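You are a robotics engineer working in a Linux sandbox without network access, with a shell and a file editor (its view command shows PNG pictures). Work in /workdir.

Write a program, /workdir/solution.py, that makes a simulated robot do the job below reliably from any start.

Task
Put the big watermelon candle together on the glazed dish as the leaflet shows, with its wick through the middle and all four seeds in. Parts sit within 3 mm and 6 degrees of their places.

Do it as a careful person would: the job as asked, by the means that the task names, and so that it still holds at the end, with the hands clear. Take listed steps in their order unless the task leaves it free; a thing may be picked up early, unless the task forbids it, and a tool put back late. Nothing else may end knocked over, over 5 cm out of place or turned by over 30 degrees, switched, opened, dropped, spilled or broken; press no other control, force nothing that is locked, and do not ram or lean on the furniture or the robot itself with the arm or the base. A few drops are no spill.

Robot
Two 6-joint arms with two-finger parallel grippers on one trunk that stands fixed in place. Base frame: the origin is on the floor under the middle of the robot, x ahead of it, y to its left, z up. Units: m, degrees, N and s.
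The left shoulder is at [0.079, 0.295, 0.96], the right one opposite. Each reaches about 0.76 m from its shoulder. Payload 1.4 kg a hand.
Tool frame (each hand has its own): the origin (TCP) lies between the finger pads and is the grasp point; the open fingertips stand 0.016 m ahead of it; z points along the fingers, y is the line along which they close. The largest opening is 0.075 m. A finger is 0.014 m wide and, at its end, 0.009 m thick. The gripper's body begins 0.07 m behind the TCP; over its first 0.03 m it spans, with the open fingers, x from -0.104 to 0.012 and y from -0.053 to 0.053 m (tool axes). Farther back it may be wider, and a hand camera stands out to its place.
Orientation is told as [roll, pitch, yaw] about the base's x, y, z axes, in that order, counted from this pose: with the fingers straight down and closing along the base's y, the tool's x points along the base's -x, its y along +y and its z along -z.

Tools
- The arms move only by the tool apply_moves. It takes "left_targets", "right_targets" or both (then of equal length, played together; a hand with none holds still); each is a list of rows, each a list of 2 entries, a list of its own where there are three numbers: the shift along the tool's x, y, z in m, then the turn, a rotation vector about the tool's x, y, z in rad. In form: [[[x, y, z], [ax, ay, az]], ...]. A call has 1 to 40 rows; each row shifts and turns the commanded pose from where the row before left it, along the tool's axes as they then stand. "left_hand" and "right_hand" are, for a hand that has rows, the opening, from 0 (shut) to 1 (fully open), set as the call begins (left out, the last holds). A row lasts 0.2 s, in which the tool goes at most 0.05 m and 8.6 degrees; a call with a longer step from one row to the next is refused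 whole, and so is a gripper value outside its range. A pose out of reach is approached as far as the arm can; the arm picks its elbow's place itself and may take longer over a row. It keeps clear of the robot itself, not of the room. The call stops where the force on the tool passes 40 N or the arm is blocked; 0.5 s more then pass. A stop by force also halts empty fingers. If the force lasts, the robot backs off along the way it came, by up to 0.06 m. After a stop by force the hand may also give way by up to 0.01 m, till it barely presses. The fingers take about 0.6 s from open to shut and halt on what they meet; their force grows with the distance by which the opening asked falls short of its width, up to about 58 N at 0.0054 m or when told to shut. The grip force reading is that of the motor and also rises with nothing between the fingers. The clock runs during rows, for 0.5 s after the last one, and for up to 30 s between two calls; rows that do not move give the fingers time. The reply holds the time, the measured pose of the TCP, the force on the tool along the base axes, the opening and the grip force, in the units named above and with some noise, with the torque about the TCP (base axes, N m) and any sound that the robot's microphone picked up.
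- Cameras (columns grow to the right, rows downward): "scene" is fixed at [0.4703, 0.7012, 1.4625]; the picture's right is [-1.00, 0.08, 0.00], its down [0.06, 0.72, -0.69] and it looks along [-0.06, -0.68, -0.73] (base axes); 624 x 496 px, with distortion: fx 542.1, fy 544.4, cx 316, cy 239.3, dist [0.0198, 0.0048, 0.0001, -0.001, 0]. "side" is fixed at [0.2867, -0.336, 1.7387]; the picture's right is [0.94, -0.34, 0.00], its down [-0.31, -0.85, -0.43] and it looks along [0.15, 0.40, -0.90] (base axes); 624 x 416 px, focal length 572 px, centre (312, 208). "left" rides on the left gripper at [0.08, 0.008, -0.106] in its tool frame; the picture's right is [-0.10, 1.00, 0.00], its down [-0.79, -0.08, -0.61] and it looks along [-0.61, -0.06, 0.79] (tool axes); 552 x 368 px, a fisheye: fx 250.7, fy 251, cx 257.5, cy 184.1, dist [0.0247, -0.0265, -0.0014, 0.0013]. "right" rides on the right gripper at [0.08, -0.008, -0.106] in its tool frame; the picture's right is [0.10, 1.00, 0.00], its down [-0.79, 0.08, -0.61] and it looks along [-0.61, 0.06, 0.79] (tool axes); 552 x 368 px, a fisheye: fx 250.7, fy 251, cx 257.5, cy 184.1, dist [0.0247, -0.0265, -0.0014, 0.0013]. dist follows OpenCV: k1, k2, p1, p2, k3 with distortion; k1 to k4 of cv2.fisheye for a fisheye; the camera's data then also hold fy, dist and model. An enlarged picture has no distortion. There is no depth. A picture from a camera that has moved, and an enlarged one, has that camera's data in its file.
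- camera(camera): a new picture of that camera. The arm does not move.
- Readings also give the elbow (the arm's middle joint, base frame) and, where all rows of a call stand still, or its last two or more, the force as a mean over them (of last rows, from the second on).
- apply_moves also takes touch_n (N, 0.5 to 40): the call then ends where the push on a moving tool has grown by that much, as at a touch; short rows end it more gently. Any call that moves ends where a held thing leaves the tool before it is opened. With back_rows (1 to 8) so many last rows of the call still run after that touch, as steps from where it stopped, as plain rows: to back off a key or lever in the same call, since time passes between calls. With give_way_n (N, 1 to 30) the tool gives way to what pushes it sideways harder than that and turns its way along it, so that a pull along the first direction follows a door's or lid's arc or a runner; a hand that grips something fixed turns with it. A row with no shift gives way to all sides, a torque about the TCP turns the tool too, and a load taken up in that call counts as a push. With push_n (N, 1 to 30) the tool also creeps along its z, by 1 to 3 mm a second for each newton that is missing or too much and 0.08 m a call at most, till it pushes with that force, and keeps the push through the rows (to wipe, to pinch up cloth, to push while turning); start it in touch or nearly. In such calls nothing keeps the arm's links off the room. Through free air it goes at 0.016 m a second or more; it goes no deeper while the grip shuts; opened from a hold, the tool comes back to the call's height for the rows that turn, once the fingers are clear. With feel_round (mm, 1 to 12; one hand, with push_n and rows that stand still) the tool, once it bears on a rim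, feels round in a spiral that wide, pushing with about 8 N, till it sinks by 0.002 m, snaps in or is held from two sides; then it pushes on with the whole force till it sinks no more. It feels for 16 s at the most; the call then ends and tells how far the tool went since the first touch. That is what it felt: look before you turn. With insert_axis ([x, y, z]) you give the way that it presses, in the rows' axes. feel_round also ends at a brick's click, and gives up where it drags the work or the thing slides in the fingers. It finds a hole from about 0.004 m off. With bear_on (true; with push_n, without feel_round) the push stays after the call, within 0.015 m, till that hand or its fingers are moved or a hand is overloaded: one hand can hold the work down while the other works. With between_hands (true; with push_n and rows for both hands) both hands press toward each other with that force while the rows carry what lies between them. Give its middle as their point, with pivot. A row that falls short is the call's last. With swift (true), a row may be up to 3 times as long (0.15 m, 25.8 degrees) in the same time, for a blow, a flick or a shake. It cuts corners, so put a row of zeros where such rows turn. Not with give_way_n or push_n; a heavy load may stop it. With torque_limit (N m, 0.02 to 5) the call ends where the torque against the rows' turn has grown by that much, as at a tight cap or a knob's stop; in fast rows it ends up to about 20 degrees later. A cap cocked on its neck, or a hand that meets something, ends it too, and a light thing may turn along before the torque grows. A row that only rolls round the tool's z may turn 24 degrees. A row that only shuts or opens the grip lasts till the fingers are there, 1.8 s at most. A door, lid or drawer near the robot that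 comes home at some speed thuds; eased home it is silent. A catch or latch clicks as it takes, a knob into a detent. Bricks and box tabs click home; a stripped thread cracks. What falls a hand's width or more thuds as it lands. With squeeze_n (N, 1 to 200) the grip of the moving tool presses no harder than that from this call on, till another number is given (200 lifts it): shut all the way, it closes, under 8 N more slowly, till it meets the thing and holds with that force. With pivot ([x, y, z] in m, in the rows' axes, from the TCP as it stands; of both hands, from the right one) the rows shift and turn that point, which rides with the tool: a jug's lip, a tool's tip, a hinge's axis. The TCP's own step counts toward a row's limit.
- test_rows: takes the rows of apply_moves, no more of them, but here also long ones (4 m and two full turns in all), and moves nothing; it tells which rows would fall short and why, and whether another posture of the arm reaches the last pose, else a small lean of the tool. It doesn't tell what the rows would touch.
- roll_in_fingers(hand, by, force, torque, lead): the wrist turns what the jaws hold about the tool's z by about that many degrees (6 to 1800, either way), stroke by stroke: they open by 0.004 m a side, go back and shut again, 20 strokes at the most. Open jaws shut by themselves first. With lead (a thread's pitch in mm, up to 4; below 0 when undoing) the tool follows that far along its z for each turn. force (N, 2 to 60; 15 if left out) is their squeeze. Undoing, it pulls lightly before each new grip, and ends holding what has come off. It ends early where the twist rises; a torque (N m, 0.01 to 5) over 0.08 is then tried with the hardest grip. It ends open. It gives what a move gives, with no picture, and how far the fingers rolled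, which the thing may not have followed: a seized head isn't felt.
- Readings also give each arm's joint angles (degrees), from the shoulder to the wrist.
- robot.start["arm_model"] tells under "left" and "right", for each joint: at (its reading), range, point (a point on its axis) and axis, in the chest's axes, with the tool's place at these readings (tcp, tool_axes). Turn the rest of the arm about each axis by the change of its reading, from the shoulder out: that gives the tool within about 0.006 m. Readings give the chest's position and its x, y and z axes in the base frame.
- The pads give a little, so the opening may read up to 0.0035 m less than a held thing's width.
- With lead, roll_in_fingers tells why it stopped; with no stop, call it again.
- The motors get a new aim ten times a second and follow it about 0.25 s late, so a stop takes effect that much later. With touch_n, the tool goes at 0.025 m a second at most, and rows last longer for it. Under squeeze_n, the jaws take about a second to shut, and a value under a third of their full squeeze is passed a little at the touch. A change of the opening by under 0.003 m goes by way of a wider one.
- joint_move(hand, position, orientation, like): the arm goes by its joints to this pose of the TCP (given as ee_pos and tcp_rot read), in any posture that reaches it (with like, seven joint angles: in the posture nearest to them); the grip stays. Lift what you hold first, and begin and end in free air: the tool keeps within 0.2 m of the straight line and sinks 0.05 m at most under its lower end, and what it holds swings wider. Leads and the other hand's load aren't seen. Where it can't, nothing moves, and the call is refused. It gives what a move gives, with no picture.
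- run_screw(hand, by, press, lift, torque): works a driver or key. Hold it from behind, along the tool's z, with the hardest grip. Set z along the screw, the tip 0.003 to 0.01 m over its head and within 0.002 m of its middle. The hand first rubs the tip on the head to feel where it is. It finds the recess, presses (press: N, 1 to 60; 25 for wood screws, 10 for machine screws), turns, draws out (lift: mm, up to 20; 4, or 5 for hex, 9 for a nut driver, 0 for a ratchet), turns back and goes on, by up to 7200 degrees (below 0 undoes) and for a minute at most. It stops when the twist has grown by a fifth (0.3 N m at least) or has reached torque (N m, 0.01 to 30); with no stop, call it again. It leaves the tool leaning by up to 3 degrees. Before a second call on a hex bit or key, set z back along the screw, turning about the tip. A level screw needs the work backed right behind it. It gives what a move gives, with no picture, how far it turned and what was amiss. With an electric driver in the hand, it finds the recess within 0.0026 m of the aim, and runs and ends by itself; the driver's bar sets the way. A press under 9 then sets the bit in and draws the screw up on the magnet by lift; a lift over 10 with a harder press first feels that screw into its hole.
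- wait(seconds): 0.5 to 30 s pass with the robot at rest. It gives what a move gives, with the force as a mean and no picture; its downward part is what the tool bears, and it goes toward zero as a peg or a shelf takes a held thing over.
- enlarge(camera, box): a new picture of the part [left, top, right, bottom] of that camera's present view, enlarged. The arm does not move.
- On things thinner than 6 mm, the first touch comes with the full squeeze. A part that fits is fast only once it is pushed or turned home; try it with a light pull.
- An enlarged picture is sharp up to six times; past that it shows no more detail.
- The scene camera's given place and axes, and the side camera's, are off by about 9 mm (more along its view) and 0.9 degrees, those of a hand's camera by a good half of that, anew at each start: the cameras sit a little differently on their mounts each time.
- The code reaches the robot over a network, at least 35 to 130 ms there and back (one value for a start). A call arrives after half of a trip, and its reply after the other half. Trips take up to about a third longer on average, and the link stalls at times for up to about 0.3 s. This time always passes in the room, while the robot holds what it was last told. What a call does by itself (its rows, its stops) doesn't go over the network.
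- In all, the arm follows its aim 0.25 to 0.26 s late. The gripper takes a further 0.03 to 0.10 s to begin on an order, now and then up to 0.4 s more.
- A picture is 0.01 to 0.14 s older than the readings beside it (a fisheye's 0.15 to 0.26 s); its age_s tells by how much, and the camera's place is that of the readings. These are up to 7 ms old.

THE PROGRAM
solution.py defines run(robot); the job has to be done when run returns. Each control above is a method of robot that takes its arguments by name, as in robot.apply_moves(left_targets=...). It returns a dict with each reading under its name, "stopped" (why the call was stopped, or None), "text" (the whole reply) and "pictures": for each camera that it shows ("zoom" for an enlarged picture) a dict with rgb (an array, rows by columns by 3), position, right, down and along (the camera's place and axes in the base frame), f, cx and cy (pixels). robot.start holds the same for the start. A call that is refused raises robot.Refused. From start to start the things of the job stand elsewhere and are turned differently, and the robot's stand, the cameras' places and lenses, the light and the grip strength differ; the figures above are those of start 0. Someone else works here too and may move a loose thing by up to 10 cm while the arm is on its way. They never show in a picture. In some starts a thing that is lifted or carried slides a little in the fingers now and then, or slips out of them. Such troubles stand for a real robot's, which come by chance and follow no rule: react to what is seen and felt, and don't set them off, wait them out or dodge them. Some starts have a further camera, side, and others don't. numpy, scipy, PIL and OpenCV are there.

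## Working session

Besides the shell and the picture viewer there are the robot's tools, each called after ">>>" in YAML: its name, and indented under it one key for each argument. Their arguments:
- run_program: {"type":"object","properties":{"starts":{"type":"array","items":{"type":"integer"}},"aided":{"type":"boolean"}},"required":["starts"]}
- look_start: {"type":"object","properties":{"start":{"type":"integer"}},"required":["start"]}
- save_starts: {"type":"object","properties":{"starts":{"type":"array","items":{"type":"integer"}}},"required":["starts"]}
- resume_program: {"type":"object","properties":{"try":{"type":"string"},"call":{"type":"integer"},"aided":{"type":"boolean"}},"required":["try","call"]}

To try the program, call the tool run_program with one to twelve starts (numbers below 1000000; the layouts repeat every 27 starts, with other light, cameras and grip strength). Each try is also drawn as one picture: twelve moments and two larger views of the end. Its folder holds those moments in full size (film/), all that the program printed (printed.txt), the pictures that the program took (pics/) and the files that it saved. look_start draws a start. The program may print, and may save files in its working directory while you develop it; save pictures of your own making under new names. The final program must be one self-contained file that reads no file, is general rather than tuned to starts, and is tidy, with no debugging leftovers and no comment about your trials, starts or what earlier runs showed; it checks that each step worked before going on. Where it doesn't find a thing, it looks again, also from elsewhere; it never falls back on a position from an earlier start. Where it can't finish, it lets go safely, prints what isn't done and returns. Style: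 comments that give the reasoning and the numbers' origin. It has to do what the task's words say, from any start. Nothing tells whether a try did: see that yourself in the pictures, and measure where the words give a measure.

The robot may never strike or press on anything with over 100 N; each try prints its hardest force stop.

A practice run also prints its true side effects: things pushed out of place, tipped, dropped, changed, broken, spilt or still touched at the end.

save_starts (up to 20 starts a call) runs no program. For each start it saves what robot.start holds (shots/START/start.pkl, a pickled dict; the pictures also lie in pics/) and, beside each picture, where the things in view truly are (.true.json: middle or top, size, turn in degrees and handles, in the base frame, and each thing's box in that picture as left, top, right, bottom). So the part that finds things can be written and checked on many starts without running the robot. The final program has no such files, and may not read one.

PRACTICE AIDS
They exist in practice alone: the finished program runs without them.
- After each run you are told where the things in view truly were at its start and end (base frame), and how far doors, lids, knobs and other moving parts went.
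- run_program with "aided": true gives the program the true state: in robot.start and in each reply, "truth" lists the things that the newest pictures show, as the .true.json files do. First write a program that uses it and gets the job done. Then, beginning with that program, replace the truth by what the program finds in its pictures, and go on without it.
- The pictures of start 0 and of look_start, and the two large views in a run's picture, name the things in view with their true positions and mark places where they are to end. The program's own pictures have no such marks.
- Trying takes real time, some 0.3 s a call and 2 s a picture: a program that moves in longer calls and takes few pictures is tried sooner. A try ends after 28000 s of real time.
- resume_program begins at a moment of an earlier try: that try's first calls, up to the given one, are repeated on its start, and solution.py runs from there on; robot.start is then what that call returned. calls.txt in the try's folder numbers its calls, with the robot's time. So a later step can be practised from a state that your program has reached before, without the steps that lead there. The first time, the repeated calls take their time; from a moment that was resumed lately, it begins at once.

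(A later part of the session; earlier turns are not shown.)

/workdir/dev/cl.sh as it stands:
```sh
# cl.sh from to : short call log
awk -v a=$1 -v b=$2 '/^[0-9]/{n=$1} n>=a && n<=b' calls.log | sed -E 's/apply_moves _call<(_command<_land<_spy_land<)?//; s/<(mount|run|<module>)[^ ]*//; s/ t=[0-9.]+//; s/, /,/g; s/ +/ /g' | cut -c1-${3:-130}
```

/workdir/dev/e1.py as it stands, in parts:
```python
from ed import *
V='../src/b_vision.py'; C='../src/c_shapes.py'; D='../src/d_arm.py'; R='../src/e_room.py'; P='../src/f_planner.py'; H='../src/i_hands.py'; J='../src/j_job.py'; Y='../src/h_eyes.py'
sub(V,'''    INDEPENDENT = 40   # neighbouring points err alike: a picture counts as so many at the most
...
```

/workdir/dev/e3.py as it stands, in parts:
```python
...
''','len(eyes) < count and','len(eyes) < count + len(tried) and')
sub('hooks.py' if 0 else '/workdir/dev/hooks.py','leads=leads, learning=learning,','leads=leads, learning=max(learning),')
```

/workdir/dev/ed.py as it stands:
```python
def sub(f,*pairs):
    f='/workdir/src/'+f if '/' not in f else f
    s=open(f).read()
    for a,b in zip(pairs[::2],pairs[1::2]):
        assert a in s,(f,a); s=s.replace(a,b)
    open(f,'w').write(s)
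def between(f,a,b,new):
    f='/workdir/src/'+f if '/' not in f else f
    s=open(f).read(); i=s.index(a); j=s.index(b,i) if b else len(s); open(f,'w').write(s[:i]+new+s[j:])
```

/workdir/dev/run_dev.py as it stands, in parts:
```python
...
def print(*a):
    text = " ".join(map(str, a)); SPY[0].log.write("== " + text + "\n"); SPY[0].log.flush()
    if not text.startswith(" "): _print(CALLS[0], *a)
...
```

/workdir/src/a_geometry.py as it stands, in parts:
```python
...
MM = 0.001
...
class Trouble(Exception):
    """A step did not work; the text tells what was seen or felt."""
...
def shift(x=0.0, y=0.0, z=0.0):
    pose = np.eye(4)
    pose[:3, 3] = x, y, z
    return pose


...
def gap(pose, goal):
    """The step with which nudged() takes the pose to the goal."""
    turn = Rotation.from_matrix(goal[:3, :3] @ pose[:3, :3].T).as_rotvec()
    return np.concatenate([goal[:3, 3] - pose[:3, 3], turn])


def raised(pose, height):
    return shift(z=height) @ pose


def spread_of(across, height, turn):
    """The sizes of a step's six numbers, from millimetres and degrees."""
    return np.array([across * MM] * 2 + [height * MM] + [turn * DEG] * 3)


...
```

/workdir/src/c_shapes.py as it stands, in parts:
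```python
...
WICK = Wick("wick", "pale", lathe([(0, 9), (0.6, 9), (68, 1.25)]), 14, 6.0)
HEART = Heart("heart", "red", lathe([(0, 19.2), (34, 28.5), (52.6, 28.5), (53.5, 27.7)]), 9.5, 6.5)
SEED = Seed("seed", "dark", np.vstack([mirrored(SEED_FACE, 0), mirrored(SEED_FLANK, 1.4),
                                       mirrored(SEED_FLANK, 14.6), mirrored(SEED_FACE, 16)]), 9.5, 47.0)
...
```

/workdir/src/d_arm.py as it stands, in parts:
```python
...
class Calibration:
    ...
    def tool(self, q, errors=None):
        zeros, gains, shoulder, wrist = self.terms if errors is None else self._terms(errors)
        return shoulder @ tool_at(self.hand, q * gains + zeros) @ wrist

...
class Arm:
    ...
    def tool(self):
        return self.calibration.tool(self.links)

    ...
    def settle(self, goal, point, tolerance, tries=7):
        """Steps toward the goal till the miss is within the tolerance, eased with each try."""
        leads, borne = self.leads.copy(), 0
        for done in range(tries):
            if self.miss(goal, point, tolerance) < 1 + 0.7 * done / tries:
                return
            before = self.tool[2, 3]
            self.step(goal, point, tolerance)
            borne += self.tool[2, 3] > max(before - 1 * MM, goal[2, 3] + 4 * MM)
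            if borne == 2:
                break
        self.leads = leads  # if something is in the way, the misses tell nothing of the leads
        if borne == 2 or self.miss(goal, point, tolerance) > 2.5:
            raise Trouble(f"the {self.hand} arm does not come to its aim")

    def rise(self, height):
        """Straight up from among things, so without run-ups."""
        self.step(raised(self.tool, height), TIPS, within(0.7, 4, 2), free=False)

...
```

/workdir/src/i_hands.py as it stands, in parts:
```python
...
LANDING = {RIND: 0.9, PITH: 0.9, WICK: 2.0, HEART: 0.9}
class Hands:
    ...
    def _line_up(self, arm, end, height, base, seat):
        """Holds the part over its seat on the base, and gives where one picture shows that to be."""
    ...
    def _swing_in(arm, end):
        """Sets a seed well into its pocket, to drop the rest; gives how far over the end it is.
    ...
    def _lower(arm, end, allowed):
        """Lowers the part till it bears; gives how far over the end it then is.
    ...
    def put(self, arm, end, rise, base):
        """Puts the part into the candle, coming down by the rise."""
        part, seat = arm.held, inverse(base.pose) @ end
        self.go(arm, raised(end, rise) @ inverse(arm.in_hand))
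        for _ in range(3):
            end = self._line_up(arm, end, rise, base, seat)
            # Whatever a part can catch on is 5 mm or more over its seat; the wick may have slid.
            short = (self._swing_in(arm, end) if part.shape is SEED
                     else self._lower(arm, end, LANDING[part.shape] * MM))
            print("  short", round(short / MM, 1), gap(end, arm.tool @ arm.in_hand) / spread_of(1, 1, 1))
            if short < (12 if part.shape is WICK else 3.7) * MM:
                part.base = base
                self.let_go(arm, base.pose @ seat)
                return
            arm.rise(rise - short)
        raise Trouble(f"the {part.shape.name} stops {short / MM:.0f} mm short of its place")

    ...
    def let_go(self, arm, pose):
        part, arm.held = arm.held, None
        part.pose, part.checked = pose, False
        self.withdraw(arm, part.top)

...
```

```bash
cd /workdir; cat src/c_shapes.py
```

```text
# ---------------------------------------------------------------------------------------------
# Shapes. Sizes were measured on enlarged pictures; tables are in millimetres.
# ---------------------------------------------------------------------------------------------

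TABLE_TOP, BOARD_TOP = 0.730, 0.739
# The following are counted from the middle of the board's top; the board is square to the robot.
BOARD_HALF = np.array([0.155, 0.350])
DISH_ON_BOARD = np.array([-0.050, 0.0, 0.0])
RACK_SOLID = box((-0.066, -0.034), (-0.307, -0.127), (0.0, 0.005))
RACK_HOLES = box((-0.050,), (-0.150, -0.195, -0.240, -0.285), (0.0,))  # tips toward the robot
TABLE_NEAR, TABLE_RIGHT, TABLE_LEFT = -0.183, -0.610, 0.415  # a wall stands at the right end
LEAFLET_FOOT, LEAFLET_HALF, LEAFLET_SLOPE = 0.195, 0.28, 60 * DEG  # the half includes its play
LEAFLET_LIP = 0.010  # its face would meet the table so far in front of where the wood is seen to end

# One finger's outline as the hand's camera sees it (tool axes, y from the pad outward): down its
# back to the tip, across the tip, and up the front edge of the pad.
FINGER_LINE = np.array([[5.9, 19.9, -40.1], [6.0, 8.2, -12.5], [5.8, 7.6, -9.9], [5.7, 3.0, 15.8],
                        [6.2, 1.9, 16.0], [5.3, 0, 16.1], [-6.2, 0, 15.9], [-29.7, 0, -15.2]]) * MM
# Cuts through a finger from the tip up: z, its front and back x, and its thickness.
FINGER_CUTS = np.array([[16.1, -6.2, 6.1, 3.0], [-11, -26.5, 6.1, 7.8], [-35, -54, 6.3, 18.4],
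                        [-52, -102, 6.4, 26], [-66, -102, 6.5, 32]]) * MM
# What a finger touches things with is bulkier: a stack of blocks, as felt on a table's edge.
# For each, the z of its end, its front x and its thickness.
FINGER_BLOCKS = np.array([[16, -7, 9], [4, -32, 11], [-14, -54, 19], [-35, -62, 26], [-48, -102, 32]]) * MM
FINGER_TIP, TIP_HALF_WIDTH = 16 * MM, 7 * MM
TIPS = (0, 0, FINGER_TIP)
GRIPPER_BODY = box((-0.104, 0.012), (-0.053, 0.053), (-0.100, -0.070))


def lowest_tip(tool):
    return carry(tool, box((-TIP_HALF_WIDTH, TIP_HALF_WIDTH), (0,), (FINGER_TIP,)))[:, 2].min()


def finger_edges(eye):
    """The edges of the fully open fingers."""
    edges = []
    for side in (1, -1):
        line = (FINGER_LINE + [0, MAX_OPENING / 2, 0]) * [1, side, 1]
        inside = np.array([0.006, side * MAX_OPENING / 2, -0.02])
        edges.append(Edge(line[:6], inside - [0, side * 2 * MM, 0], "dark", 0.7 * MM, False))
        edges.append(Edge(line[5:], inside + [0, side * 10 * MM, 0], "dark", 1.5 * MM, False))
    return edges


def gripper_solids(opening):
    """Convex pieces of the gripper that stand in the camera's view."""
    cuts = [box((front, back), (opening / 2, opening / 2 + thick), (z,))
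            for z, front, back, thick in FINGER_CUTS]
    return [GRIPPER_BODY] + [np.vstack(cuts[i:i + 2]) * [1, side, 1]
                             for i in range(len(cuts) - 1) for side in (1, -1)]


def finger_balls():
    """Balls along the ends of a finger's blocks: x, y from the pad, z and the radius.

    On the two blocks that come close to things they are mere points, to keep the corners.
    """
    balls = []
    for (end, front, thickness), radius in zip(FINGER_BLOCKS, np.array([0, 0, 4, 6, 8]) * MM):
        first, last = front + radius, TIP_HALF_WIDTH - radius
        balls += [(x, y, end - radius, radius) for y in (radius, thickness - radius)
                  for x in np.linspace(first, last, 2 + int((last - first) / (7.5 * MM + 2 * radius)))]
    return np.array(balls)


FINGER_BALLS = finger_balls()
# The gripper's body, its camera and the wrist.
HAND_BALLS = np.array([(x, y, -86, 25) for x in (-88, -60, -32, -4) for y in (-38, 0, 38)] + [
    (87, 0, -118, 28), (40, 0, -115, 25), (-44, 0, -130, 48), (-44, 0, -185, 55)]) * MM


def gripper_balls(opening):
    """The middles and radii of balls that cover the hand."""
    finger = FINGER_BALLS + [0, opening / 2, 0, 0]
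    balls = np.vstack([finger, finger * [1, -1, 1, 1], HAND_BALLS])
    return balls[:, :3], balls[:, 3]


def lathe(profile):
    return np.vstack([circle(radius * MM, height * MM) for height, radius in profile])


def ring(radius, height, material, spacing=2.5 * MM):
    return Edge(circle(radius * MM, height * MM), [0, 0, height * MM], material, spacing)


class Shape:
    """A part's form in its own frame, whose origin is the middle of its underside.

    The fingertips reach 'depth' under its top: a little less than it will stand out of the
    candle, so that they stay clear when it goes in. 'seat' is the height of its underside in
    the part that it goes on.
    """

    is_round = True
    lean = 0.0
    fallen = ()               # the attitudes in which it can lie on its side
    notches = range(-20, 21)  # the pitches to its axis at which it can be held, in PITCH_STEPs

    def __init__(self, name, material, solid, depth=0.0, seat=0.0):
        self.name, self.material, self.solid = name, material, solid
        self.depth, self.seat = depth * MM, seat * MM
        self.height, self.radius = solid[:, 2].max(), length(solid[:, :2]).max()
        self.middle = np.array([0, 0, self.height / 2])

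    def edges(self, eye):
        return [outline(self.solid, eye, self.material, self.radius / 14)]

    def grips(self, closing):
        """Where fingers that close along this way across the axis hold it, and how wide it is."""
        return [(np.zeros(3), 2 * self.radius)]

    def lying_tilt(self, pose):
        """The tilt at which it is laid down after it was found fallen at the pose."""
        return tilt_of(pose)


class Shell(Shape):
    """A bowl too wide for the gripper, so it is held by the rim.

    Where the wall slopes inside, the bowl droops till that side lies nearly flat on the pad. So
    the fingers lean as much from the start.
    """

    notches = range(8)  # beyond these, the inner finger's step or its back would meet the rim

    def __init__(self, name, material, profile, hollow, lean, depth, seat):
        super().__init__(name, material, lathe(profile), depth, seat)
        self.hollow = hollow * MM  # the inner radius where the fingertip bears on the wall
        self.lean = lean * DEG

    def grips(self, closing):
        return [(side * closing * (self.radius + self.hollow) / 2, self.radius - self.hollow)
                for side in (1, -1)]


class Pith(Shell):
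    fallen = (spin("y", 72.6 * DEG),)  # on its cone

    def edges(self, eye):
        """Its flank is nearly as grey as the board, so the edges of its rim are used as well."""
        if eye[2] < self.height + 0.01:
            return super().edges(eye)
        near_rim = ring(35.5, 48, "pale")
        near_rim.only(np.sum(near_rim.outward * unit(eye - near_rim.points), 1) > 0.2)
        return super().edges(eye) + [near_rim, ring(30.7, 48, "pale").around_hollow()]


def mirrored(half, height):
    """A closed outline from the corners on its +y side."""
    half = np.array([(x, y, height) for x, y in half])
    return np.vstack([half, half[::-1] * [1, -1, 1]]) * MM


class Heart(Shape):
    POCKET = mirrored([(9.7, 1.6), (19.7, 5.4), (23.8, 5.4), (27.0, 2.2)], 53.5)
    POCKET_RADIUS = 18.35 * MM
    fallen = (spin("y", 74.7 * DEG),)  # on its cone

    def pocket_edges(self):
        return [Edge(self.POCKET, self.POCKET.mean(0), "lit red", 1.5 * MM).around_hollow()
                .moved(spin("z", k * math.pi / 2)) for k in range(4)]


class Wick(Shape):
    STICK, DISC = 1.25 * MM, 9 * MM  # radii

    def edges(self, eye):
        stick = outline(lathe([(8, 1.25), (68, 1.25)]), eye, "pale", 2 * MM)
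        return [ring(8.8, 0.6, "pale", 1.2 * MM), stick.only(stick.points[:, 2] > 0.012)]

    def grips(self, closing):
        return [(np.zeros(3), 2 * self.STICK)]

    def lying_tilt(self, pose):
        return math.pi / 2 + math.asin((self.DISC - self.STICK) / self.height)


class Seed(Shape):
    """A drop-shaped prism; x points to its tip, and it has two parallel flats behind its middle."""

    is_round = False
    FLATS = np.array([-2.8 * MM, 0, 0])
    # On a long flank, a flat, a bevel or its end, by the bearings of these faces.
    fallen = tuple(spin("y", 90 * DEG) @ spin("z", -face * DEG) for face in (69.4, 90, 135, 180))

    def edges(self, eye):
        """Seen from its tip, the glossy flanks mirror the ground: only its cap and tip are dark."""
        view = unit(eye - self.middle)
        pieces = [self.solid]
        if view[0] > 0.2 and 0.36 * view[0] + 0.93 * abs(view[1]) < 0.33:  # along a flank's normal
            pieces = [self.solid[self.solid[:, 2] > 14 * MM], self.solid[self.solid[:, 0] > 6 * MM]]
        return [outline(points, eye, "dark", 0.5 * MM) for points in pieces]

    def grips(self, closing):
        across = self.solid @ closing
        middle = self.FLATS if abs(closing[1]) > 0.95 else closing * (across.max() + across.min()) / 2
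        return [(middle, np.ptp(across))]


SEED_FLANK = np.array([(7.0, 0.56), (-1.6, 3.95), (-5.05, 3.95), (-7.3, 1.6)])
SEED_FACE = 0.78 * SEED_FLANK  # inside the chamfer

DISH = Shape("dish", "teal", lathe([(1, 60), (19.5, 78), (21, 75)]))
RIND = Shell("rind", "green", [(0, 28.2), (4, 31.5), (8, 35.4), (13, 38.4), (18, 40.7), (24, 43),
                               (30, 44), (36, 45), (43, 45), (44, 44)], 35.8, 12, 7, 9.5)
PITH = Pith("pith", "pale", [(0, 25.3), (35.7, 36.5), (47, 36.5), (48, 35.7)], 30.4, 0, 8, 7.0)
WICK = Wick("wick", "pale", lathe([(0, 9), (0.6, 9), (68, 1.25)]), 14, 6.0)
HEART = Heart("heart", "red", lathe([(0, 19.2), (34, 28.5), (52.6, 28.5), (53.5, 27.7)]), 9.5, 6.5)
SEED = Seed("seed", "dark", np.vstack([mirrored(SEED_FACE, 0), mirrored(SEED_FLANK, 1.4),
                                       mirrored(SEED_FLANK, 14.6), mirrored(SEED_FACE, 16)]), 9.5, 47.0)


def leaflet_edges(eye):
    """Where the table's wood ends at the leaflet's foot."""
    return [Edge([[0, -0.15, 0], [0, 0.15, 0]], [-1.0, 0, 0], "wood", 5 * MM, False)]


def board_edges(eye):
    """The landmarks for the calibration: the board's rim and the rack on it."""
    edges = []
    half = BOARD_HALF - 0.5 * MM  # the top edge is eased
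    for axis, side in itertools.product((0, 1), (1, -1)):
        ends = np.zeros((2, 3))
        ends[:, axis] = side * half[axis]
        ends[:, 1 - axis] = np.array([1, -1]) * (half[1 - axis] - 0.02)  # short of the corners
        edges.append(Edge(ends, np.zeros(3), "grey", 7 * MM, False))
    return edges + [outline(RACK_SOLID, eye, "wood", 8 * MM)]
```

```bash
cd /workdir; for s in 7 12; do echo == $s; grep -n "short" runs/031_start$s/printed.txt; done; echo; cat runs/02[5-9]*/printed.txt runs/03*/printed.txt | grep "short" | grep -v stops | awk '$2>3.6' | head -40; cat dev/run_dev.py
```

```text
== 7
2:283 the seed stops 6 mm short of its place
== 12
1:265 the seed stops 8 mm short of its place

RESUME = None
_move_one = Job.move_one
def _spy_move(self, shape, base):
    SPY[0].log.write(f"== move {shape.name}\n"); return _move_one(self, shape, base)
Job.move_one = _spy_move
_advance = Job.advance
def _spy_advance(self): checkpoint(self); return _advance(self)
Job.advance = _spy_advance
_survey = Job.survey
def _spy_survey(self):
    pictures = _survey(self)
    if not os.path.exists("survey.pkl"): pickle.dump(dict(pics=[pack(p) for p in pictures], board=self.room.board, truth=TRUTH.get("all")), open("survey.pkl", "wb"))
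    return pictures
Job.survey = _spy_survey
_print = print
def print(*a):
    text = " ".join(map(str, a)); SPY[0].log.write("== " + text + "\n"); SPY[0].log.flush()
    if not text.startswith(" "): _print(CALLS[0], *a)
_drop = Arm.drop
def _spy_drop(self):
    part = _drop(self); print("DROP", part.shape.name, "from dish", (part.pose[:3, 3] - JOB[0].room.dish.pose[:3, 3]) / MM, "in", "<".join(x.name for x in traceback.extract_stack()[-5:-10:-1])); return part
Arm.drop = _spy_drop
JOB = []
def verdict(robot):
    T = robot.camera(camera="scene").get("truth") or []
    dish = [t for t in T if "dish" in t["name"]]
    if not dish: return
    c = np.array(dish[0]["centre"]); out = []; heart = [t for t in T if "heart" in t["name"]]
    for t in T:
        n = [k for k in ("rind", "pith", "wick", "heart", "seed") if k in t["name"]]
        if not n: continue
        z = dict(rind=.771, pith=.780, wick=.796, heart=.789, seed=.817)[n[0]]; d = (np.array(t["centre"]) - c)[:2]; yaw = ""
        if n[0] == "seed" and heart:
            k = round((bearing(d) / DEG - heart[0]["yaw"] - 45) / 90) * 90 + heart[0]["yaw"] + 45
            d = d - .01835 * np.array([math.cos(k * DEG), math.sin(k * DEG)]); yaw = f" y{wrapped(t['yaw'] - k, 360):.0f}"
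        out.append(f"{n[0]} {length(d) / MM:.1f} z{(t['centre'][2] - z) / MM:.0f} t{t['tilt']}{yaw}")
    print("TRUE", " | ".join(out))
import os
@guarded
def run(robot):
    robot = Spy(robot)
    if RESUME: job = restore(RESUME); JOB.append(job)
    else: job = Job(robot); JOB.append(job); job.take_stock()
    try: job.build()
    except Trouble as trouble: print("GIVE UP", trouble)
    job.leave(); print("left:", [shape.name for shape in job.to_do()]); verdict(robot)
```

```bash
cd /workdir; for s in 7 12; do echo == $s; grep -n "== *short\|== move seed\|== *seed" runs/031_start$s/calls.log; done; echo; grep -h "== *short" runs/02[5-9]*/calls.log runs/03*/calls.log | awk '$3>3.6' | head -60
```

```text
== 7
115:==   short -1.4 [-1.9 -0.2 -1.4  0.1  1.5 -0.3]
209:==   short 1.4 [-0.3  0.6  1.4  1.9  2.3 -1.2]
253:==   short -0.1 [-0.   0.3 -0.1  0.9  0.2 -0.1]
308:==   short 0.2 [-0.2  0.4  0.2  0.   1.2  0.2]
339:== move seed
376:==   short 0.9 [-0.4 -0.8  0.9 -0.3  2.2  0.2]
381:==   seed ('0.75', array([ -0.7,  -0.5,  -0. ,   0. ,  -0. , -15.4]))
389:==   seed ('1.00', array([ 0.7,  0.2,  0. , -0. , -0.1, -0.1]))
390:== move seed
429:==   short 5.2 [ 0.4 -0.5  5.2 -1.2  0.1  1.2]
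447:==   short 6.4 [-0.1  0.9  6.4 -1.4  0.7 -0.2]
469:==   short 6.3 [-0.1  0.8  6.3 -1.5  1.2 -1.1]
498:==   seed ('0.95', array([ 1. , -0.1,  0. , -0.1, -0.1, -0.9]))
505:== move seed
550:==   short 1.7 [-1.2  0.3  1.7  0.8  1.4  2.1]
555:==   seed ('0.96', array([ 0.7,  0.9,  0. , -0.1, -0. ,  3. ]))
556:== move seed
597:==   short 0.2 [-1.1 -1.1  0.2 -0.8  1.5  0.7]
602:==   seed None
610:==   seed ('0.97', array([ 0.2,  0.5,  0. , -0. , -0.1,  1.5]))
611:== move seed
657:== move seed
689:== move seed
740:== move seed
775:==   short 0.0 [-1.5  0.1  0.   1.2  0.8 -0.9]
780:==   seed ('0.88', array([ 0. , -0.4, -0. , -0. , -0. , -0.6]))
844:==   seed ('0.71', array([ 0.4,  0. ,  0.1, -0.1, -0.3,  2.9]))
845:==   seed ('0.91', array([ 0.3,  0.5,  0.2, -0.1, -0.3,  0.1]))
846:==   seed ('0.83', array([ 0.2, -0.1,  0. , -0. , -0.2, -1.7]))
847:==   seed ('0.84', array([ 0.1,  0.5,  0.2,  0.2, -0.3, -0.7]))
== 12
119:==   short -1.4 [-1.5  0.9 -1.4  0.7  1.8 -0.8]
182:==   short 0.3 [-0.3  0.1  0.3 -1.9  1.8  0.1]
242:==   short -0.4 [-0.3 -0.2 -0.4  1.2  0.8  0.6]
297:==   short 0.5 [-0.3  0.8  0.5 -0.7  1.4  1. ]
328:== move seed
361:==   short 1.7 [-1.3 -0.4  1.7 -0.3  1.6 -1. ]
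366:==   seed ('0.92', array([-0. ,  0.5,  0. , -0. ,  0. ,  0.6]))
367:== move seed
402:==   short 7.8 [ 1.7 -0.8  7.8  0.1  0.4  0.1]
422:==   short 9.0 [ 2.6 -1.3  9.   0.1  0.1 -0.4]
444:==   short 8.1 [ 1.4 -1.1  8.1  0.2  0.3  0.3]
473:==   seed ('0.94', array([ 0.3,  0.2,  0. , -0.1,  0. ,  1.1]))
480:== move seed
511:==   short 1.8 [-1.1  0.3  1.8  1.1  0.6 -0.5]
516:==   seed ('0.90', array([-0.4, -0.1,  0. , -0. ,  0. ,  0.4]))
517:== move seed
554:==   short 2.2 [-0.7 -0.5  2.2 -0.7  0.9 -0.1]
559:==   seed ('0.96', array([-0.1,  0.7,  0. ,  0. ,  0. , -4.2]))
560:== move seed
599:== move seed
636:==   short 1.0 [-0.2  0.7  1.   0.8  1.1  0.1]
641:==   seed ('0.81', array([-0.2,  0.1,  0. , -0.1,  0.1, -1.2]))
680:==   seed ('1.00', array([-0.3,  0.5,  0.1, -0. ,  0. ,  0.5]))
681:==   seed None
682:==   seed ('0.94', array([ 0. , -0.1,  0.1,  0.4,  0.2,  0.3]))
683:==   seed ('0.87', array([ -0.4,   0.9,   0.2,   0.4,  -0.1, -14.6]))
688:==   seed ('0.93', array([ 0.4,  0.1, -0.1,  0.5,  0.2,  1.7]))
689:==   seed ('0.80', array([ 0.3, -0. ,  0.2,  0.3, -0.1,  3. ]))

==   short 5.2 [ 1.7  1.1  5.2 -0.8  0.4  0.6]
==   short 5.4 [ 0.7 -0.3  5.4  0.4  0.5  1.3]
==   short 5.9 [ 1.2  0.7  5.9 -0.8  0.9  1.6]
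==   short 4.1 [-0.4 -0.3  4.1 -0.9  0.1  1.1]
==   short 7.8 [ 1.7 -0.8  7.8  0.1  0.4  0.1]
==   short 9.0 [ 2.6 -1.3  9.   0.1  0.1 -0.4]
==   short 8.1 [ 1.4 -1.1  8.1  0.2  0.3  0.3]
==   short 5.5 [ 0.5  1.2  5.5 -0.5  0.6 -0.4]
==   short 3.8 [-0.1 -1.3  3.8 -0.1  1.6 -1.5]
==   short 5.2 [ 0.4 -0.5  5.2 -1.2  0.1  1.2]
==   short 6.4 [-0.1  0.9  6.4 -1.4  0.7 -0.2]
==   short 6.3 [-0.1  0.8  6.3 -1.5  1.2 -1.1]
```

```bash
cd /workdir/runs/031_start17; sh ../../dev/cl.sh 236 254 190; cd ../..; cat dev/ed.py dev/build.sh
```

```text
236 step<settle right n=12 p=[0.4518,0.0176,0.8466] F=[0.7,1.7,1.3] w=0.0071 g=38.0 
 turn 0.0 0.7 0.0 0.0 0.0 -0.8 miss 0.01 -0.05 -0.71 0.05 -0.00 -0.02 mm [2.1 2.1 3.6]
237 step<settle right n=11 p=[0.4482,0.0143,0.8407] F=[-2.1,-1.8,-1.7] w=0.0071 g=38.7 
 turn 0.0 0.0 1.0 0.0 0.0 1.3 miss 0.01 -0.04 0.46 0.00 -0.00 0.25 mm [-1.3 -1.1 -1.6]
238 step<settle right n=15 p=[0.45,0.015,0.8453] F=[2.2,1.4,0.1] w=0.0071 g=38.6 
 turn 0.0 0.7 0.0 0.0 -0.7 2.0 miss -0.02 -0.42 0.29 -0.04 -0.05 -0.00 mm [ 0. -0.4 2.3]
239 step<settle right n=14 p=[0.4465,0.0127,0.8385] F=[1.1,1.6,-0.2] w=0.0071 g=38.8 
 turn 0.0 0.7 0.7 0.0 0.0 -1.3 miss 0.09 0.00 1.04 0.01 -0.01 0.18 mm [-3.7 -2.5 -4.5]
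240 step<settle right n=13 p=[0.4501,0.0154,0.843] F=[-1.6,-2.7,-1.3] w=0.0071 g=38.4 
 turn 0.0 0.0 -1.0 0.0 -0.7 -0.7 miss -0.00 0.03 -0.02 -0.08 -0.04 -0.36 mm [ 0.2 -0. -0.1]
241 sink<_swing_in right n=10 p=[0.4498,0.0157,0.8401] F=[2.9,2.8,1.0] w=0.0071 g=38.6 
 turn 0.0 1.0 0.0 0.0 0.0 0.0 miss 0.03 -0.57 -0.22 -0.01 0.05 -0.07 mm [1.3 1.8 5.7]
242 sink<_swing_in right n=8 p=[0.4492,0.0155,0.8379] F=[-1.5,-2.3,0.6] w=0.0071 g=38.9 
 turn 0.0 0.7 0.0 0.0 0.0 0.0 miss 0.05 -0.38 -0.10 0.09 -0.06 -0.02 mm [0.5 0.8 3.7]
== short 5.5 [ 0.5 1.2 5.5 -0.5 0.6 -0.4]
243 step<rise right n=12 p=[0.4507,0.0163,0.8509] F=[0.8,0.1,-0.7] w=0.0071 g=38.8 
 turn 0.0 -1.8 0.9 0.0 0.0 0.0 miss -0.06 -0.07 -0.39 -0.07 0.02 0.02 mm [1.8 1.1 2.3]
244 step<settle right n=12 p=[0.4496,0.0141,0.8486] F=[1.0,1.6,0.3] w=0.0071 g=38.4 
 turn 0.0 0.0 0.7 0.0 -0.7 0.0 miss -0.02 0.02 -0.08 0.02 0.02 0.01 mm [0.2 0.1 0.1]
245 enlarge zoom<_line_up<put<move_one<_spy_move<advance 
246 step<settle right n=15 p=[0.4486,0.0157,0.8396] F=[4.2,5.0,-0.3] w=0.0071 g=38.6 
 turn 0.0 0.7 0.0 0.0 0.7 1.6 miss 0.05 0.56 -0.32 -0.03 -0.03 -0.00 mm [ 0.1 0.5 -3.2]
247 step<settle right n=14 p=[0.4487,0.0159,0.8449] F=[-0.5,0.8,-1.6] w=0.0071 g=38.6 
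 turn 0.0 0.7 0.0 0.0 0.0 -1.6 miss 0.01 -0.23 -0.03 -0.01 0.01 -0.07 mm [0.3 0.5 2. ]
248 step<settle right n=12 p=[0.4486,0.0149,0.8442] F=[-1.3,-1.2,-1.1] w=0.0071 g=39.2 
 turn 0.0 0.7 0.0 0.0 0.0 -0.7 miss -0.08 -0.26 0.19 -0.02 0.01 0.10 mm [ 0.3 -0.6 1.3]
249 step<settle right n=12 p=[0.4502,0.0157,0.8452] F=[-4.0,-4.8,-1.4] w=0.0071 g=38.8 
 turn 0.0 0.7 0.0 0.0 0.0 0.7 miss -0.06 -0.09 -0.37 0.10 0.00 0.18 mm [1.4 0.6 2.4]
250 step<settle right n=15 p=[0.4481,0.0144,0.8392] F=[-0.9,-1.7,-1.3] w=0.0071 g=38.2 
 turn 0.0 0.7 0.0 0.0 0.7 -2.0 miss -0.04 0.51 -0.15 -0.01 0.04 0.00 mm [-0.1 -0.4 -3.7]
251 step<settle right n=12 p=[0.4498,0.0154,0.847] F=[2.6,2.4,0.0] w=0.0071 g=38.5 
 turn 0.0 0.7 0.0 0.0 0.0 -0.7 miss -0.02 -0.46 -0.06 -0.08 -0.10 0.16 mm [1.5 0.8 4.2]
252 step<settle right n=12 p=[0.4488,0.0173,0.8478] F=[-3.6,-3.0,-1.2] w=0.0071 g=38.9 
 turn 0.0 0.7 0.0 0.0 0.7 -0.7 miss 0.10 -0.51 -0.19 0.02 0.19 0.14 mm [0.4 2.4 5. ]
== the right arm does not come to its aim
253 joint_move take_aim<recover<advance<_spy_advance<build 
254 joint_move take_aim<recover<advance<_spy_advance<build 
def sub(f,*pairs):
    f='/workdir/src/'+f if '/' not in f else f
    s=open(f).read()
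    for a,b in zip(pairs[::2],pairs[1::2]):
        assert a in s,(f,a); s=s.replace(a,b)
    open(f,'w').write(s)
def between(f,a,b,new):
    f='/workdir/src/'+f if '/' not in f else f
    s=open(f).read(); i=s.index(a); j=s.index(b,i) if b else len(s); open(f,'w').write(s[:i]+new+s[j:])
#!/bin/sh
# build.sh [run_dev.py [extra.py]]: solution.py from the modules, with the hooks if a run file is given
cd /workdir
if [ -n "$1" ]; then cat src/[a-y]_*.py dev/hooks.py dev/$1 ${2:+dev/$2} > solution.py; else cat src/*.py > solution.py; fi
python3 -m py_compile solution.py && wc -l solution.py
```

```bash
cd /workdir; cat src/f_planner.py
```

```text
# ---------------------------------------------------------------------------------------------
# Choosing holds and ways
# ---------------------------------------------------------------------------------------------

HEADINGS = np.arange(24) * 15 * DEG
PITCH_STEP, STEEPEST = 7.5 * DEG, 54 * DEG
FINGER_ROOM = 8 * MM  # between each open finger and the part
LET_GO = 4 * MM       # how far each finger opens to let go
# Nearer than this to the stand that carries the arms, or to what is on it, rows fall short.
STAND_FRONT, STAND_TOP, TRUNK_FRONT = 0.17, 0.875, 0.12
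HOVER = 12 * MM       # how far the fingertips stay over a part while the camera checks it


def standing_at(place, turn, shape):
    """The pose with this attitude in which the shape rests with its middle over the place."""
    pose = turn.copy()
    pose[:3, 3] = place - carry(turn, shape.middle) + turn[:3, 3]
    return raised(pose, place[2] - carry(pose, shape.solid)[:, 2].min())


def is_parked(arm):
    return length(gap(arm.tool, PARKING[arm.hand])[:3]) < 0.06


# A way to hold a part. The grip is the tool's pose in the part's frame; the style is the same for
# grips that differ only in their heading. Only an exact hold can take a part into the candle.
Hold = collections.namedtuple("Hold", "arm grip width opening style exact cost")


class Planner:
    """Weighs moves in the room as it stands, leaving out the part that is to be moved."""

    DETOUR = 5.0  # what putting a part down on the way costs, in the units of strain()

    def __init__(self, room, arms, part=None):
        self.room, self.arms, self.part = room, arms, part
        self.posts = room.posts(but=part)
        self.known = {}

    def clearance(self, arm, tool, opening, load=None):
        """The least distance of the gripper, and the points of its load, from anything."""
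        middles, radii = gripper_balls(opening)
        if load is not None:
            middles, radii = np.vstack([middles, load]), np.append(radii, np.zeros(len(load)))
        points = carry(tool, middles)
        other = carry(PARKING["left" if arm.hand == "right" else "right"], [-0.02, 0, -0.1])
        free = np.minimum(self.room.clearance(points, self.posts), length(points - other) - 0.15)
        q = arm.calibration.joints(tool) if tool[0, 3] < 0.4 else None
        if q is not None:  # the robot keeps clear of itself by the pose that it reads
            x, _, z = carry(tool_at(arm.hand, q), middles).T
            free = np.minimum.reduce([free, beyond(x - STAND_FRONT, z - STAND_TOP), x - TRUNK_FRONT])
        return (free - radii).min()

    @staticmethod
    def joint_strain(arm, tool):
        """Grows toward the joints' limits and a straight elbow, where leads find no room."""
        q = arm.calibration.joints(tool)
        if q is None:
            return math.inf
        margins = np.minimum(q - JOINT_LOW, JOINT_HIGH - q) / DEG - [0, 0, 12, 0, 0, 0]
        if margins.min() < 4:
            return math.inf
        return np.sum((np.maximum(0, [12, 12, 29, 12, 12, 12] - margins) / [6, 6, 9, 6, 6, 6]) ** 2)

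    def strain(self, arm, tool, opening, rise):
        """The cost of coming down by the rise to this pose; 1 is a small drawback."""
        key = (arm.hand, round(opening, 3), round(rise, 2), (np.round(tool, 4) + 0.0).tobytes())
            cost = self.joint_strain(arm, tool)
            if cost < math.inf:
                cost = max(cost, self.joint_strain(arm, raised(tool, rise + 0.005)))
            if cost < math.inf:
                # The pose itself may be tight by design; a little higher it should not be.
                tight, above = (self.clearance(arm, raised(tool, up), opening) for up in (0, 5 * MM))
                lean = math.acos(min(1.0, -tool[2, 2]))
                cost += ((max(0, 5 * MM - above) / (2 * MM)) ** 2 + (lean / (28 * DEG)) ** 2
                         if tight > -0.3 * MM else math.inf)
                # What has failed once is better tried in another way.
                cost += sum(3 * math.exp(-np.sum((gap(tool, other) / spread_of(50, 80, 20)) ** 2))
                            for other in arm.mishaps)
            self.known[key] = cost

    # Holds

    @staticmethod
    def grip(heading, pitch, point, tip_height, lean=0.0):
        """The tool's pose in a part's frame with the pads on the line up from the point."""
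        tool = tool_turn(heading, pitch)
        # The fingertips lean toward the part's axis.
        tool = nudged(tool, np.append(np.zeros(3), lean * np.cross(UP, unit(point))))
        # The middle of the pad's area on the part moves to its back edge as the tool leans.
        tool[:3, 3] = point - carry(tool, [3 * MM * math.sin(pitch), 0, 12.5 * MM])
        return raised(tool, tip_height - lowest_tip(tool))

    def _grips(self, shape, pose, only_exact):
        """Grips across the part's axis: the grip, its width, its style, and its cost (0 if exact)."""
        upright = is_upright(pose)
        if upright:
            headings = HEADINGS - (bearing(pose[:, 0]) if shape.is_round else 0)
            depths = [shape.depth]
            if shape is SEED and pose[2, 3] < BOARD_TOP - 4 * MM:
                depths.append(5 * MM)  # beside the board, it stands out over that by only 7 mm
        else:  # the fingers close along the one level line across the axis
            level = np.cross(UP, pose[:3, 2]) @ pose[:3, :3]
            headings = bearing(level) + np.array([-90, 90]) * DEG
            depths = [k * shape.depth for k in (1, 2, 3) if k * shape.depth < 0.65 * shape.height]
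            depths += [7 * MM, 12 * MM] * (shape is SEED)
        for heading, depth in itertools.product(headings, depths):
            cost = 0.0 if upright and depth == shape.depth else 1.0
            if upright and shape is SEED and abs(math.sin(heading)) > 0.1:
                # Off its flats it can be held lengthwise; askew, it tends to shoot out.
                cost = 1.0 if not 0.3 < abs(math.sin(heading)) < 0.99 else 8.0
            for notch in shape.notches if not (cost and only_exact) else ():
                turn = tool_turn(heading, notch * PITCH_STEP)
                if (pose @ turn)[2, 2] < -math.cos(STEEPEST):
                    for side, (point, width) in enumerate(shape.grips(turn[:3, 1])):
                        yield (self.grip(heading, notch * PITCH_STEP, point, shape.height - depth,
                                         shape.lean), width, (notch, side), cost)

    def _rough_grips(self, shape, pose):
        """Grips at the middle of a fallen part from any side, only to bring it nearer."""
        solid = carry(pose, shape.solid)
        for heading, notch in itertools.product(HEADINGS[::2], range(7)):
            closing = tool_turn(heading, 0)[:3, 1]
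            across, middle = solid @ closing, carry(pose, shape.middle)
            if shape is not WICK and np.ptp(across) < MAX_OPENING - 12 * MM:
                middle += closing * ((across.max() + across.min()) / 2 - middle @ closing)
                tool = self.grip(heading, notch * PITCH_STEP, middle, middle[2] - 6 * MM)
                yield inverse(pose) @ tool, np.ptp(across), None, 3.0

    def holds(self, shape, pose, only_exact=False, along=None):
        """The holds that can be taken of a shape at this pose, the best first.

        If a way is given, those are preferred whose fingers close along it.
        """
        grips = list(self._grips(shape, pose, only_exact))
        if not is_upright(pose):
            grips += self._rough_grips(shape, pose)
        top, holds = carry(pose, shape.solid)[:, 2].max(), []
        for grip, width, style, cost in grips:
            tool, exact = pose @ grip, cost == 0
            if shape is SEED and exact:  # at this pitch the camera sees best how it lies in the fingers
                cost += ((style[0] * PITCH_STEP - 5 * DEG) / (15 * DEG)) ** 2
            if along is not None:
                cost += 20 * (1 - (tool[:3, 1] @ along) ** 2)
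            if not is_upright(pose):
                # Low things are taken with the fingertips on the ground. A lying seed always is,
                # as its tip is only a millimetre high.
                lift = 0.5 * MM - self.room.over_ground(tool)
                if lift > 8 * MM:
                    continue
                if lift > 0 or shape is SEED:
                    tool, cost = raised(tool, lift), cost + abs(lift) / (3 * MM)
            for arm in self.arms:
                # What lies beside the board may leave the fingers less room.
                for room in (FINGER_ROOM, 4.5 * MM)[:1 + int(pose[2, 3] < BOARD_TOP - 2 * MM)]:
                    opening = min(MAX_OPENING, width + 2 * room)
                    strain = self.strain(arm, tool, opening, top + HOVER - lowest_tip(tool))
                    if strain < math.inf:
                        holds.append(Hold(arm, inverse(pose) @ tool, width, opening, style, exact,
                                          cost + strain + (room < FINGER_ROOM)))
        holds.sort(key=lambda hold: hold.cost)
        if shape.is_round and is_upright(pose):  # here the headings differ in little but their cost
            seen = collections.Counter()
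            holds = [hold for hold in holds if not seen.update([(hold.arm, hold.style)])
                     and seen[hold.arm, hold.style] <= 2]
        return holds

    # Transfers

    def _best(self, holds, ends, rise, weight=1.0, limit=math.inf):
        """The cheapest (cost, hold, end) of the holds and the (pose, cost) ends."""
        best = (limit, None, None)
        for hold, (end, cost) in itertools.product(holds, ends):
            cost += hold.cost
            if cost < best[0]:
                cost += weight * self.strain(hold.arm, end @ hold.grip, hold.width + 2 * LET_GO, rise)
                if cost < best[0]:
                    best = (cost, hold, end)
        return best

    def finish(self, pose, goals, rise):
        """Straight into the candle, where strain counts double as it needs the finest aim."""
        holds = self.holds(self.part.shape, pose, only_exact=True) if is_upright(pose) else []
        return self._best(holds, goals(pose), rise, 2.0)

    def _turned(self, place, attitude):
        return [standing_at(place, spin("z", turn) @ attitude, self.part.shape) for turn in HEADINGS]

    @staticmethod
    def _tilted(pose, tilt):
        """The pose's attitude, tipped in its own upright plane till it has the tilt."""
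        axis = unit(np.cross(UP, pose[:3, 2]))
        return nudged(pose, np.append(np.zeros(3), axis * (tilt - tilt_of(pose))))

    def _standing(self, pose):
        """The attitude in which the part is stood up from this pose.

        So near the ground as a seed is, the hand has room to turn by only 82 degrees; the seed
        rights itself from 19.
        """
        return self._tilted(pose, 8 * DEG if self.part.shape is SEED and not is_upright(pose) else 0)

    def _erect(self, pose, place):
        holds = [hold for hold in self.holds(self.part.shape, pose) if hold.style]
        return self._best(holds, [(end, 0) for end in self._turned(place, self._standing(pose))], HOVER)

    def transfer(self, goals, rise):
        """The next move of the part: the hold, the pose to take it to, and if that is a goal.

        goals(pose) lists the (pose, cost) ends in the candle for the part at that pose, which are
        come down to by the rise. A part that no single hold takes there, or only a poor one, is
        first put down where it can be taken better.
        """
        shape, pose = self.part.shape, self.part.pose
        cost, hold, end = self.finish(pose, goals, rise)
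        if cost < self.DETOUR + 3:
            return hold, end, True
        holds, places, ends = self.holds(shape, pose), self.room.free_places(self.part), []
        for place in places:
            onward = None
            for stop in self._turned(place, self._standing(pose)):
                if onward is None or not shape.is_round:
                    onward = self.finish(stop, goals, rise)[0]
                # Where the candle is not reached from there either, a further stop will follow.
                ends.append((stop, self.DETOUR + min(onward, 30 + 20 * length(place - self.room.board))))
        detour = self._best([each for each in holds if each.style], ends, HOVER, limit=cost)
        if detour[1] is None and hold is None and not is_upright(pose):
            # It can't be stood up from where it is: lay it down where and how it can be.
            lying = self._tilted(pose, shape.lying_tilt(pose))
            ends = [(stop, self._erect(stop, place)[0]) for place in places[::2]
                    for stop in self._turned(place, lying)[::2]]
            detour = self._best(holds, ends, HOVER)
        if detour[1] is not None:
            return detour[1], detour[2], False
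        if hold is None:
            self.part.checked = False  # perhaps it lies otherwise than it seemed to
            raise Trouble(f"there is no way to take the {shape.name}")
        return hold, end, True

    def aside(self, arm):
        """Where the part in the arm's fingers is best put down, as it is or standing."""
        shape, pose = self.part.shape, arm.tool @ arm.in_hand
        hold = Hold(arm, inverse(arm.in_hand), arm.opening, arm.opening, None, False, 0.0)
        attitudes = [(self._standing(pose), 0), (self._tilted(pose, shape.lying_tilt(pose)), 20)]
        ends = [(end, cost) for place in self.room.free_places(self.part)
                for attitude, cost in attitudes for end in self._turned(place, attitude)]
        end = self._best([hold], ends, HOVER)[2]
        if end is None:
            raise Trouble(f"there is no place to put the {shape.name} down")
        return end

    # Ways

    def viewpoints(self, point, distance, count, tried):
        """Arms and poses that look at a point from different sides, the easiest first.

        With the point on the tool's axis, the camera sees it clear of the fingers.
        """
        options = []
        leans = [(0, 0), (15, 0)] + list(itertools.product((30, 45, 60), (0, 90, -90)))
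        for arm, heading, (pitch, roll) in itertools.product(self.arms, HEADINGS[::2], leans):
            tool = (shift(*point) @ tool_turn(heading, pitch * DEG) @ spin("z", roll * DEG)
                    @ shift(z=-distance))
            # A steep view sees behind things; a hand that has to lean gets it by rolling over.
            slant = math.acos(unit((tool @ arm.calibration.mount)[:3, 3] - point)[2])
            cost = (self.strain(arm, tool, MAX_OPENING, 0) + (slant / (30 * DEG)) ** 2
                    + 4 * length(gap(arm.tool, tool) * [1, 1, 1, 0.1, 0.1, 0.1]))
            if cost < math.inf and self.clearance(arm, tool, MAX_OPENING) > 0.015:
                options.append((cost + is_parked(arm), arm, tool))
        eyes = [camera[:3, 3] for camera in tried]
        for _, arm, tool in sorted(options, key=lambda option: option[0]):
            eye = (tool @ arm.calibration.mount)[:3, 3]
            if len(eyes) < count + len(tried) and all(length(eye - other) > 0.1 for other in eyes):
                eyes.append(eye)
                yield arm, tool

    @staticmethod
    def _via(arm, tool, height, pull):
        """Joints for about this pose at a height, drawn toward the shoulder as far as is needed."""
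        inward = unit((arm_root(arm.hand) - tool[:3, 3]) * [1, 1, 0])
        tool = raised(tool, max(0, height - tool[2, 3]))
        for more in np.arange(0, 0.2, 0.005):
            q = arm.calibration.joints(shift(*inward * (pull + more)) @ tool)
            if q is not None and q[2] > ELBOW_KINK + 25 * DEG:  # a straighter arm follows poorly
                return np.clip(q, JOINT_LOW + 4 * DEG, JOINT_HIGH - 4 * DEG)
        return None

    def route(self, arm, goal, opening):
        """Joint angles to pass on the lowest way to the goal that keeps 2 cm from everything.

        Low, because a part that slips out of the fingers should not fall far.
        """
        load = None
        if arm.held:
            solid = arm.held.shape.solid
            load = carry(arm.in_hand, solid[::6 if len(solid) > 50 else 1])

        def room_along(start, end):
            shares = np.linspace(0, 1, 2 + int(np.abs(end - start).max() / (2 * DEG)))
            return min(self.clearance(arm, arm.calibration.tool(start + share * (end - start)),
                                      opening, load) for share in shares)

        def exits(q, height):
            """Where to rise to from an end of the way, coming hardly nearer to anything."""
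            least = min(room_along(q, q), 0.01) - 4 * MM
            vias = [self._via(arm, arm.calibration.tool(q), height, pull) for pull in (0, 0.04, -0.04, 0.09)]
            return [via for via in vias if via is not None and room_along(via, via) > 0.02
                    and room_along(q, via) > least]

        start, end = arm.links, arm.joints(goal)
        if room_along(start, end) > (3 * MM if np.abs(end - start).max() < 3 * DEG else 0.025):
            return [end]
        for height in np.arange(min(arm.tool[2, 3], goal[2, 3]) + 0.015, 1.06, 0.015):
            for vias in itertools.product(exits(start, height)[:2], exits(end, height)[:2]):
                if room_along(*vias) > 0.02:
                    return [q for q, near in zip(vias, (start, end))
                            if np.abs(q - near).max() > 0.5 * DEG] + [end]
        raise Trouble(f"there is no free way for the {arm.hand} arm")
```

```bash
cd /workdir; cp -r src src_v031; cat > /tmp/e.py <<'EOF'
import sys; sys.path.insert(0,'/workdir/dev')
from ed import *
sub('d_arm.py', """            borne += self.tool[2, 3] > max(before - 1 * MM, goal[2, 3] + 4 * MM)
""", """            borne += self.tool[2, 3] + 1 * MM > before > goal[2, 3] + 4 * MM
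""")
between('i_hands.py', "        for _ in range(3):\n            end = self._line_up", "        raise Trouble(f\"the {part.shape.name} stops", '''        slid = 0.0
        for along in (0, 0.7, -0.7):  # a picture leaves a seed's place along the pads so far open
            end = self._line_up(arm, end, rise, base, seat)
            if part.shape is SEED:
                short = self._swing_in(arm, raised(end, slid) @ shift(x=along * MM))
                slid += max(0, short - (HEART.height - SEED.seat))  # it can't bear over the heart
            else:
                short = self._lower(arm, end, LANDING[part.shape] * MM)
            print("  short", round(short / MM, 1), gap(end, arm.tool @ arm.in_hand) / spread_of(1, 1, 1))
            # Whatever a part can catch on is 5 mm or more over its seat; the wick may have slid.
            if short < (12 if part.shape is WICK else 3.7) * MM:
                part.base = base
                self.let_go(arm, base.pose @ seat)
                return
            arm.rise(rise - gap(end, arm.tool @ arm.in_hand)[2])
''')
EOF
python3 /tmp/e.py; sed -n '/def put(/,/def centre/p' src/i_hands.py; sh dev/build.sh run_dev.py
```

```text
    def put(self, arm, end, rise, base):
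        """Puts the part into the candle, coming down by the rise."""
        part, seat = arm.held, inverse(base.pose) @ end
        self.go(arm, raised(end, rise) @ inverse(arm.in_hand))
        slid = 0.0
        for along in (0, 0.7, -0.7):  # a picture leaves a seed's place along the pads so far open
            end = self._line_up(arm, end, rise, base, seat)
            if part.shape is SEED:
                short = self._swing_in(arm, raised(end, slid) @ shift(x=along * MM))
                slid += max(0, short - (HEART.height - SEED.seat))  # it can't bear over the heart
            else:
                short = self._lower(arm, end, LANDING[part.shape] * MM)
            print("  short", round(short / MM, 1), gap(end, arm.tool @ arm.in_hand) / spread_of(1, 1, 1))
            # Whatever a part can catch on is 5 mm or more over its seat; the wick may have slid.
            if short < (12 if part.shape is WICK else 3.7) * MM:
                part.base = base
                self.let_go(arm, base.pose @ seat)
                return
            arm.rise(rise - gap(end, arm.tool @ arm.in_hand)[2])
        raise Trouble(f"the {part.shape.name} stops {short / MM:.0f} mm short of its place")

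    def centre(self, heart):
2699 solution.py
```

```bash
cd /workdir; cat > /tmp/e.py <<'EOF'
import sys; sys.path.insert(0,'/workdir/dev')
from ed import *
sub('i_hands.py', """                slid += max(0, short - (HEART.height - SEED.seat))  # it can't bear over the heart
""", """                # If it seems to bear over the heart's top, it has slid down in the fingers.
                slid = np.clip(slid + short - (HEART.height - SEED.seat), slid, 2 * MM)
""")
EOF
python3 /tmp/e.py; sh dev/build.sh run_dev.py; python3 -c "
print([ (s, s%27) for s in (36,41,49,50,53,42,52,38,28,30,32,33)])"; df -h /workdir | tail -1; du -sh runs
```

```text
2700 solution.py
[(36, 9), (41, 14), (49, 22), (50, 23), (53, 26), (42, 15), (52, 25), (38, 11), (28, 1), (30, 3), (32, 5), (33, 6)]
/dev/vda        252G  5.6G   76G   7% /
4.0G	runs
```

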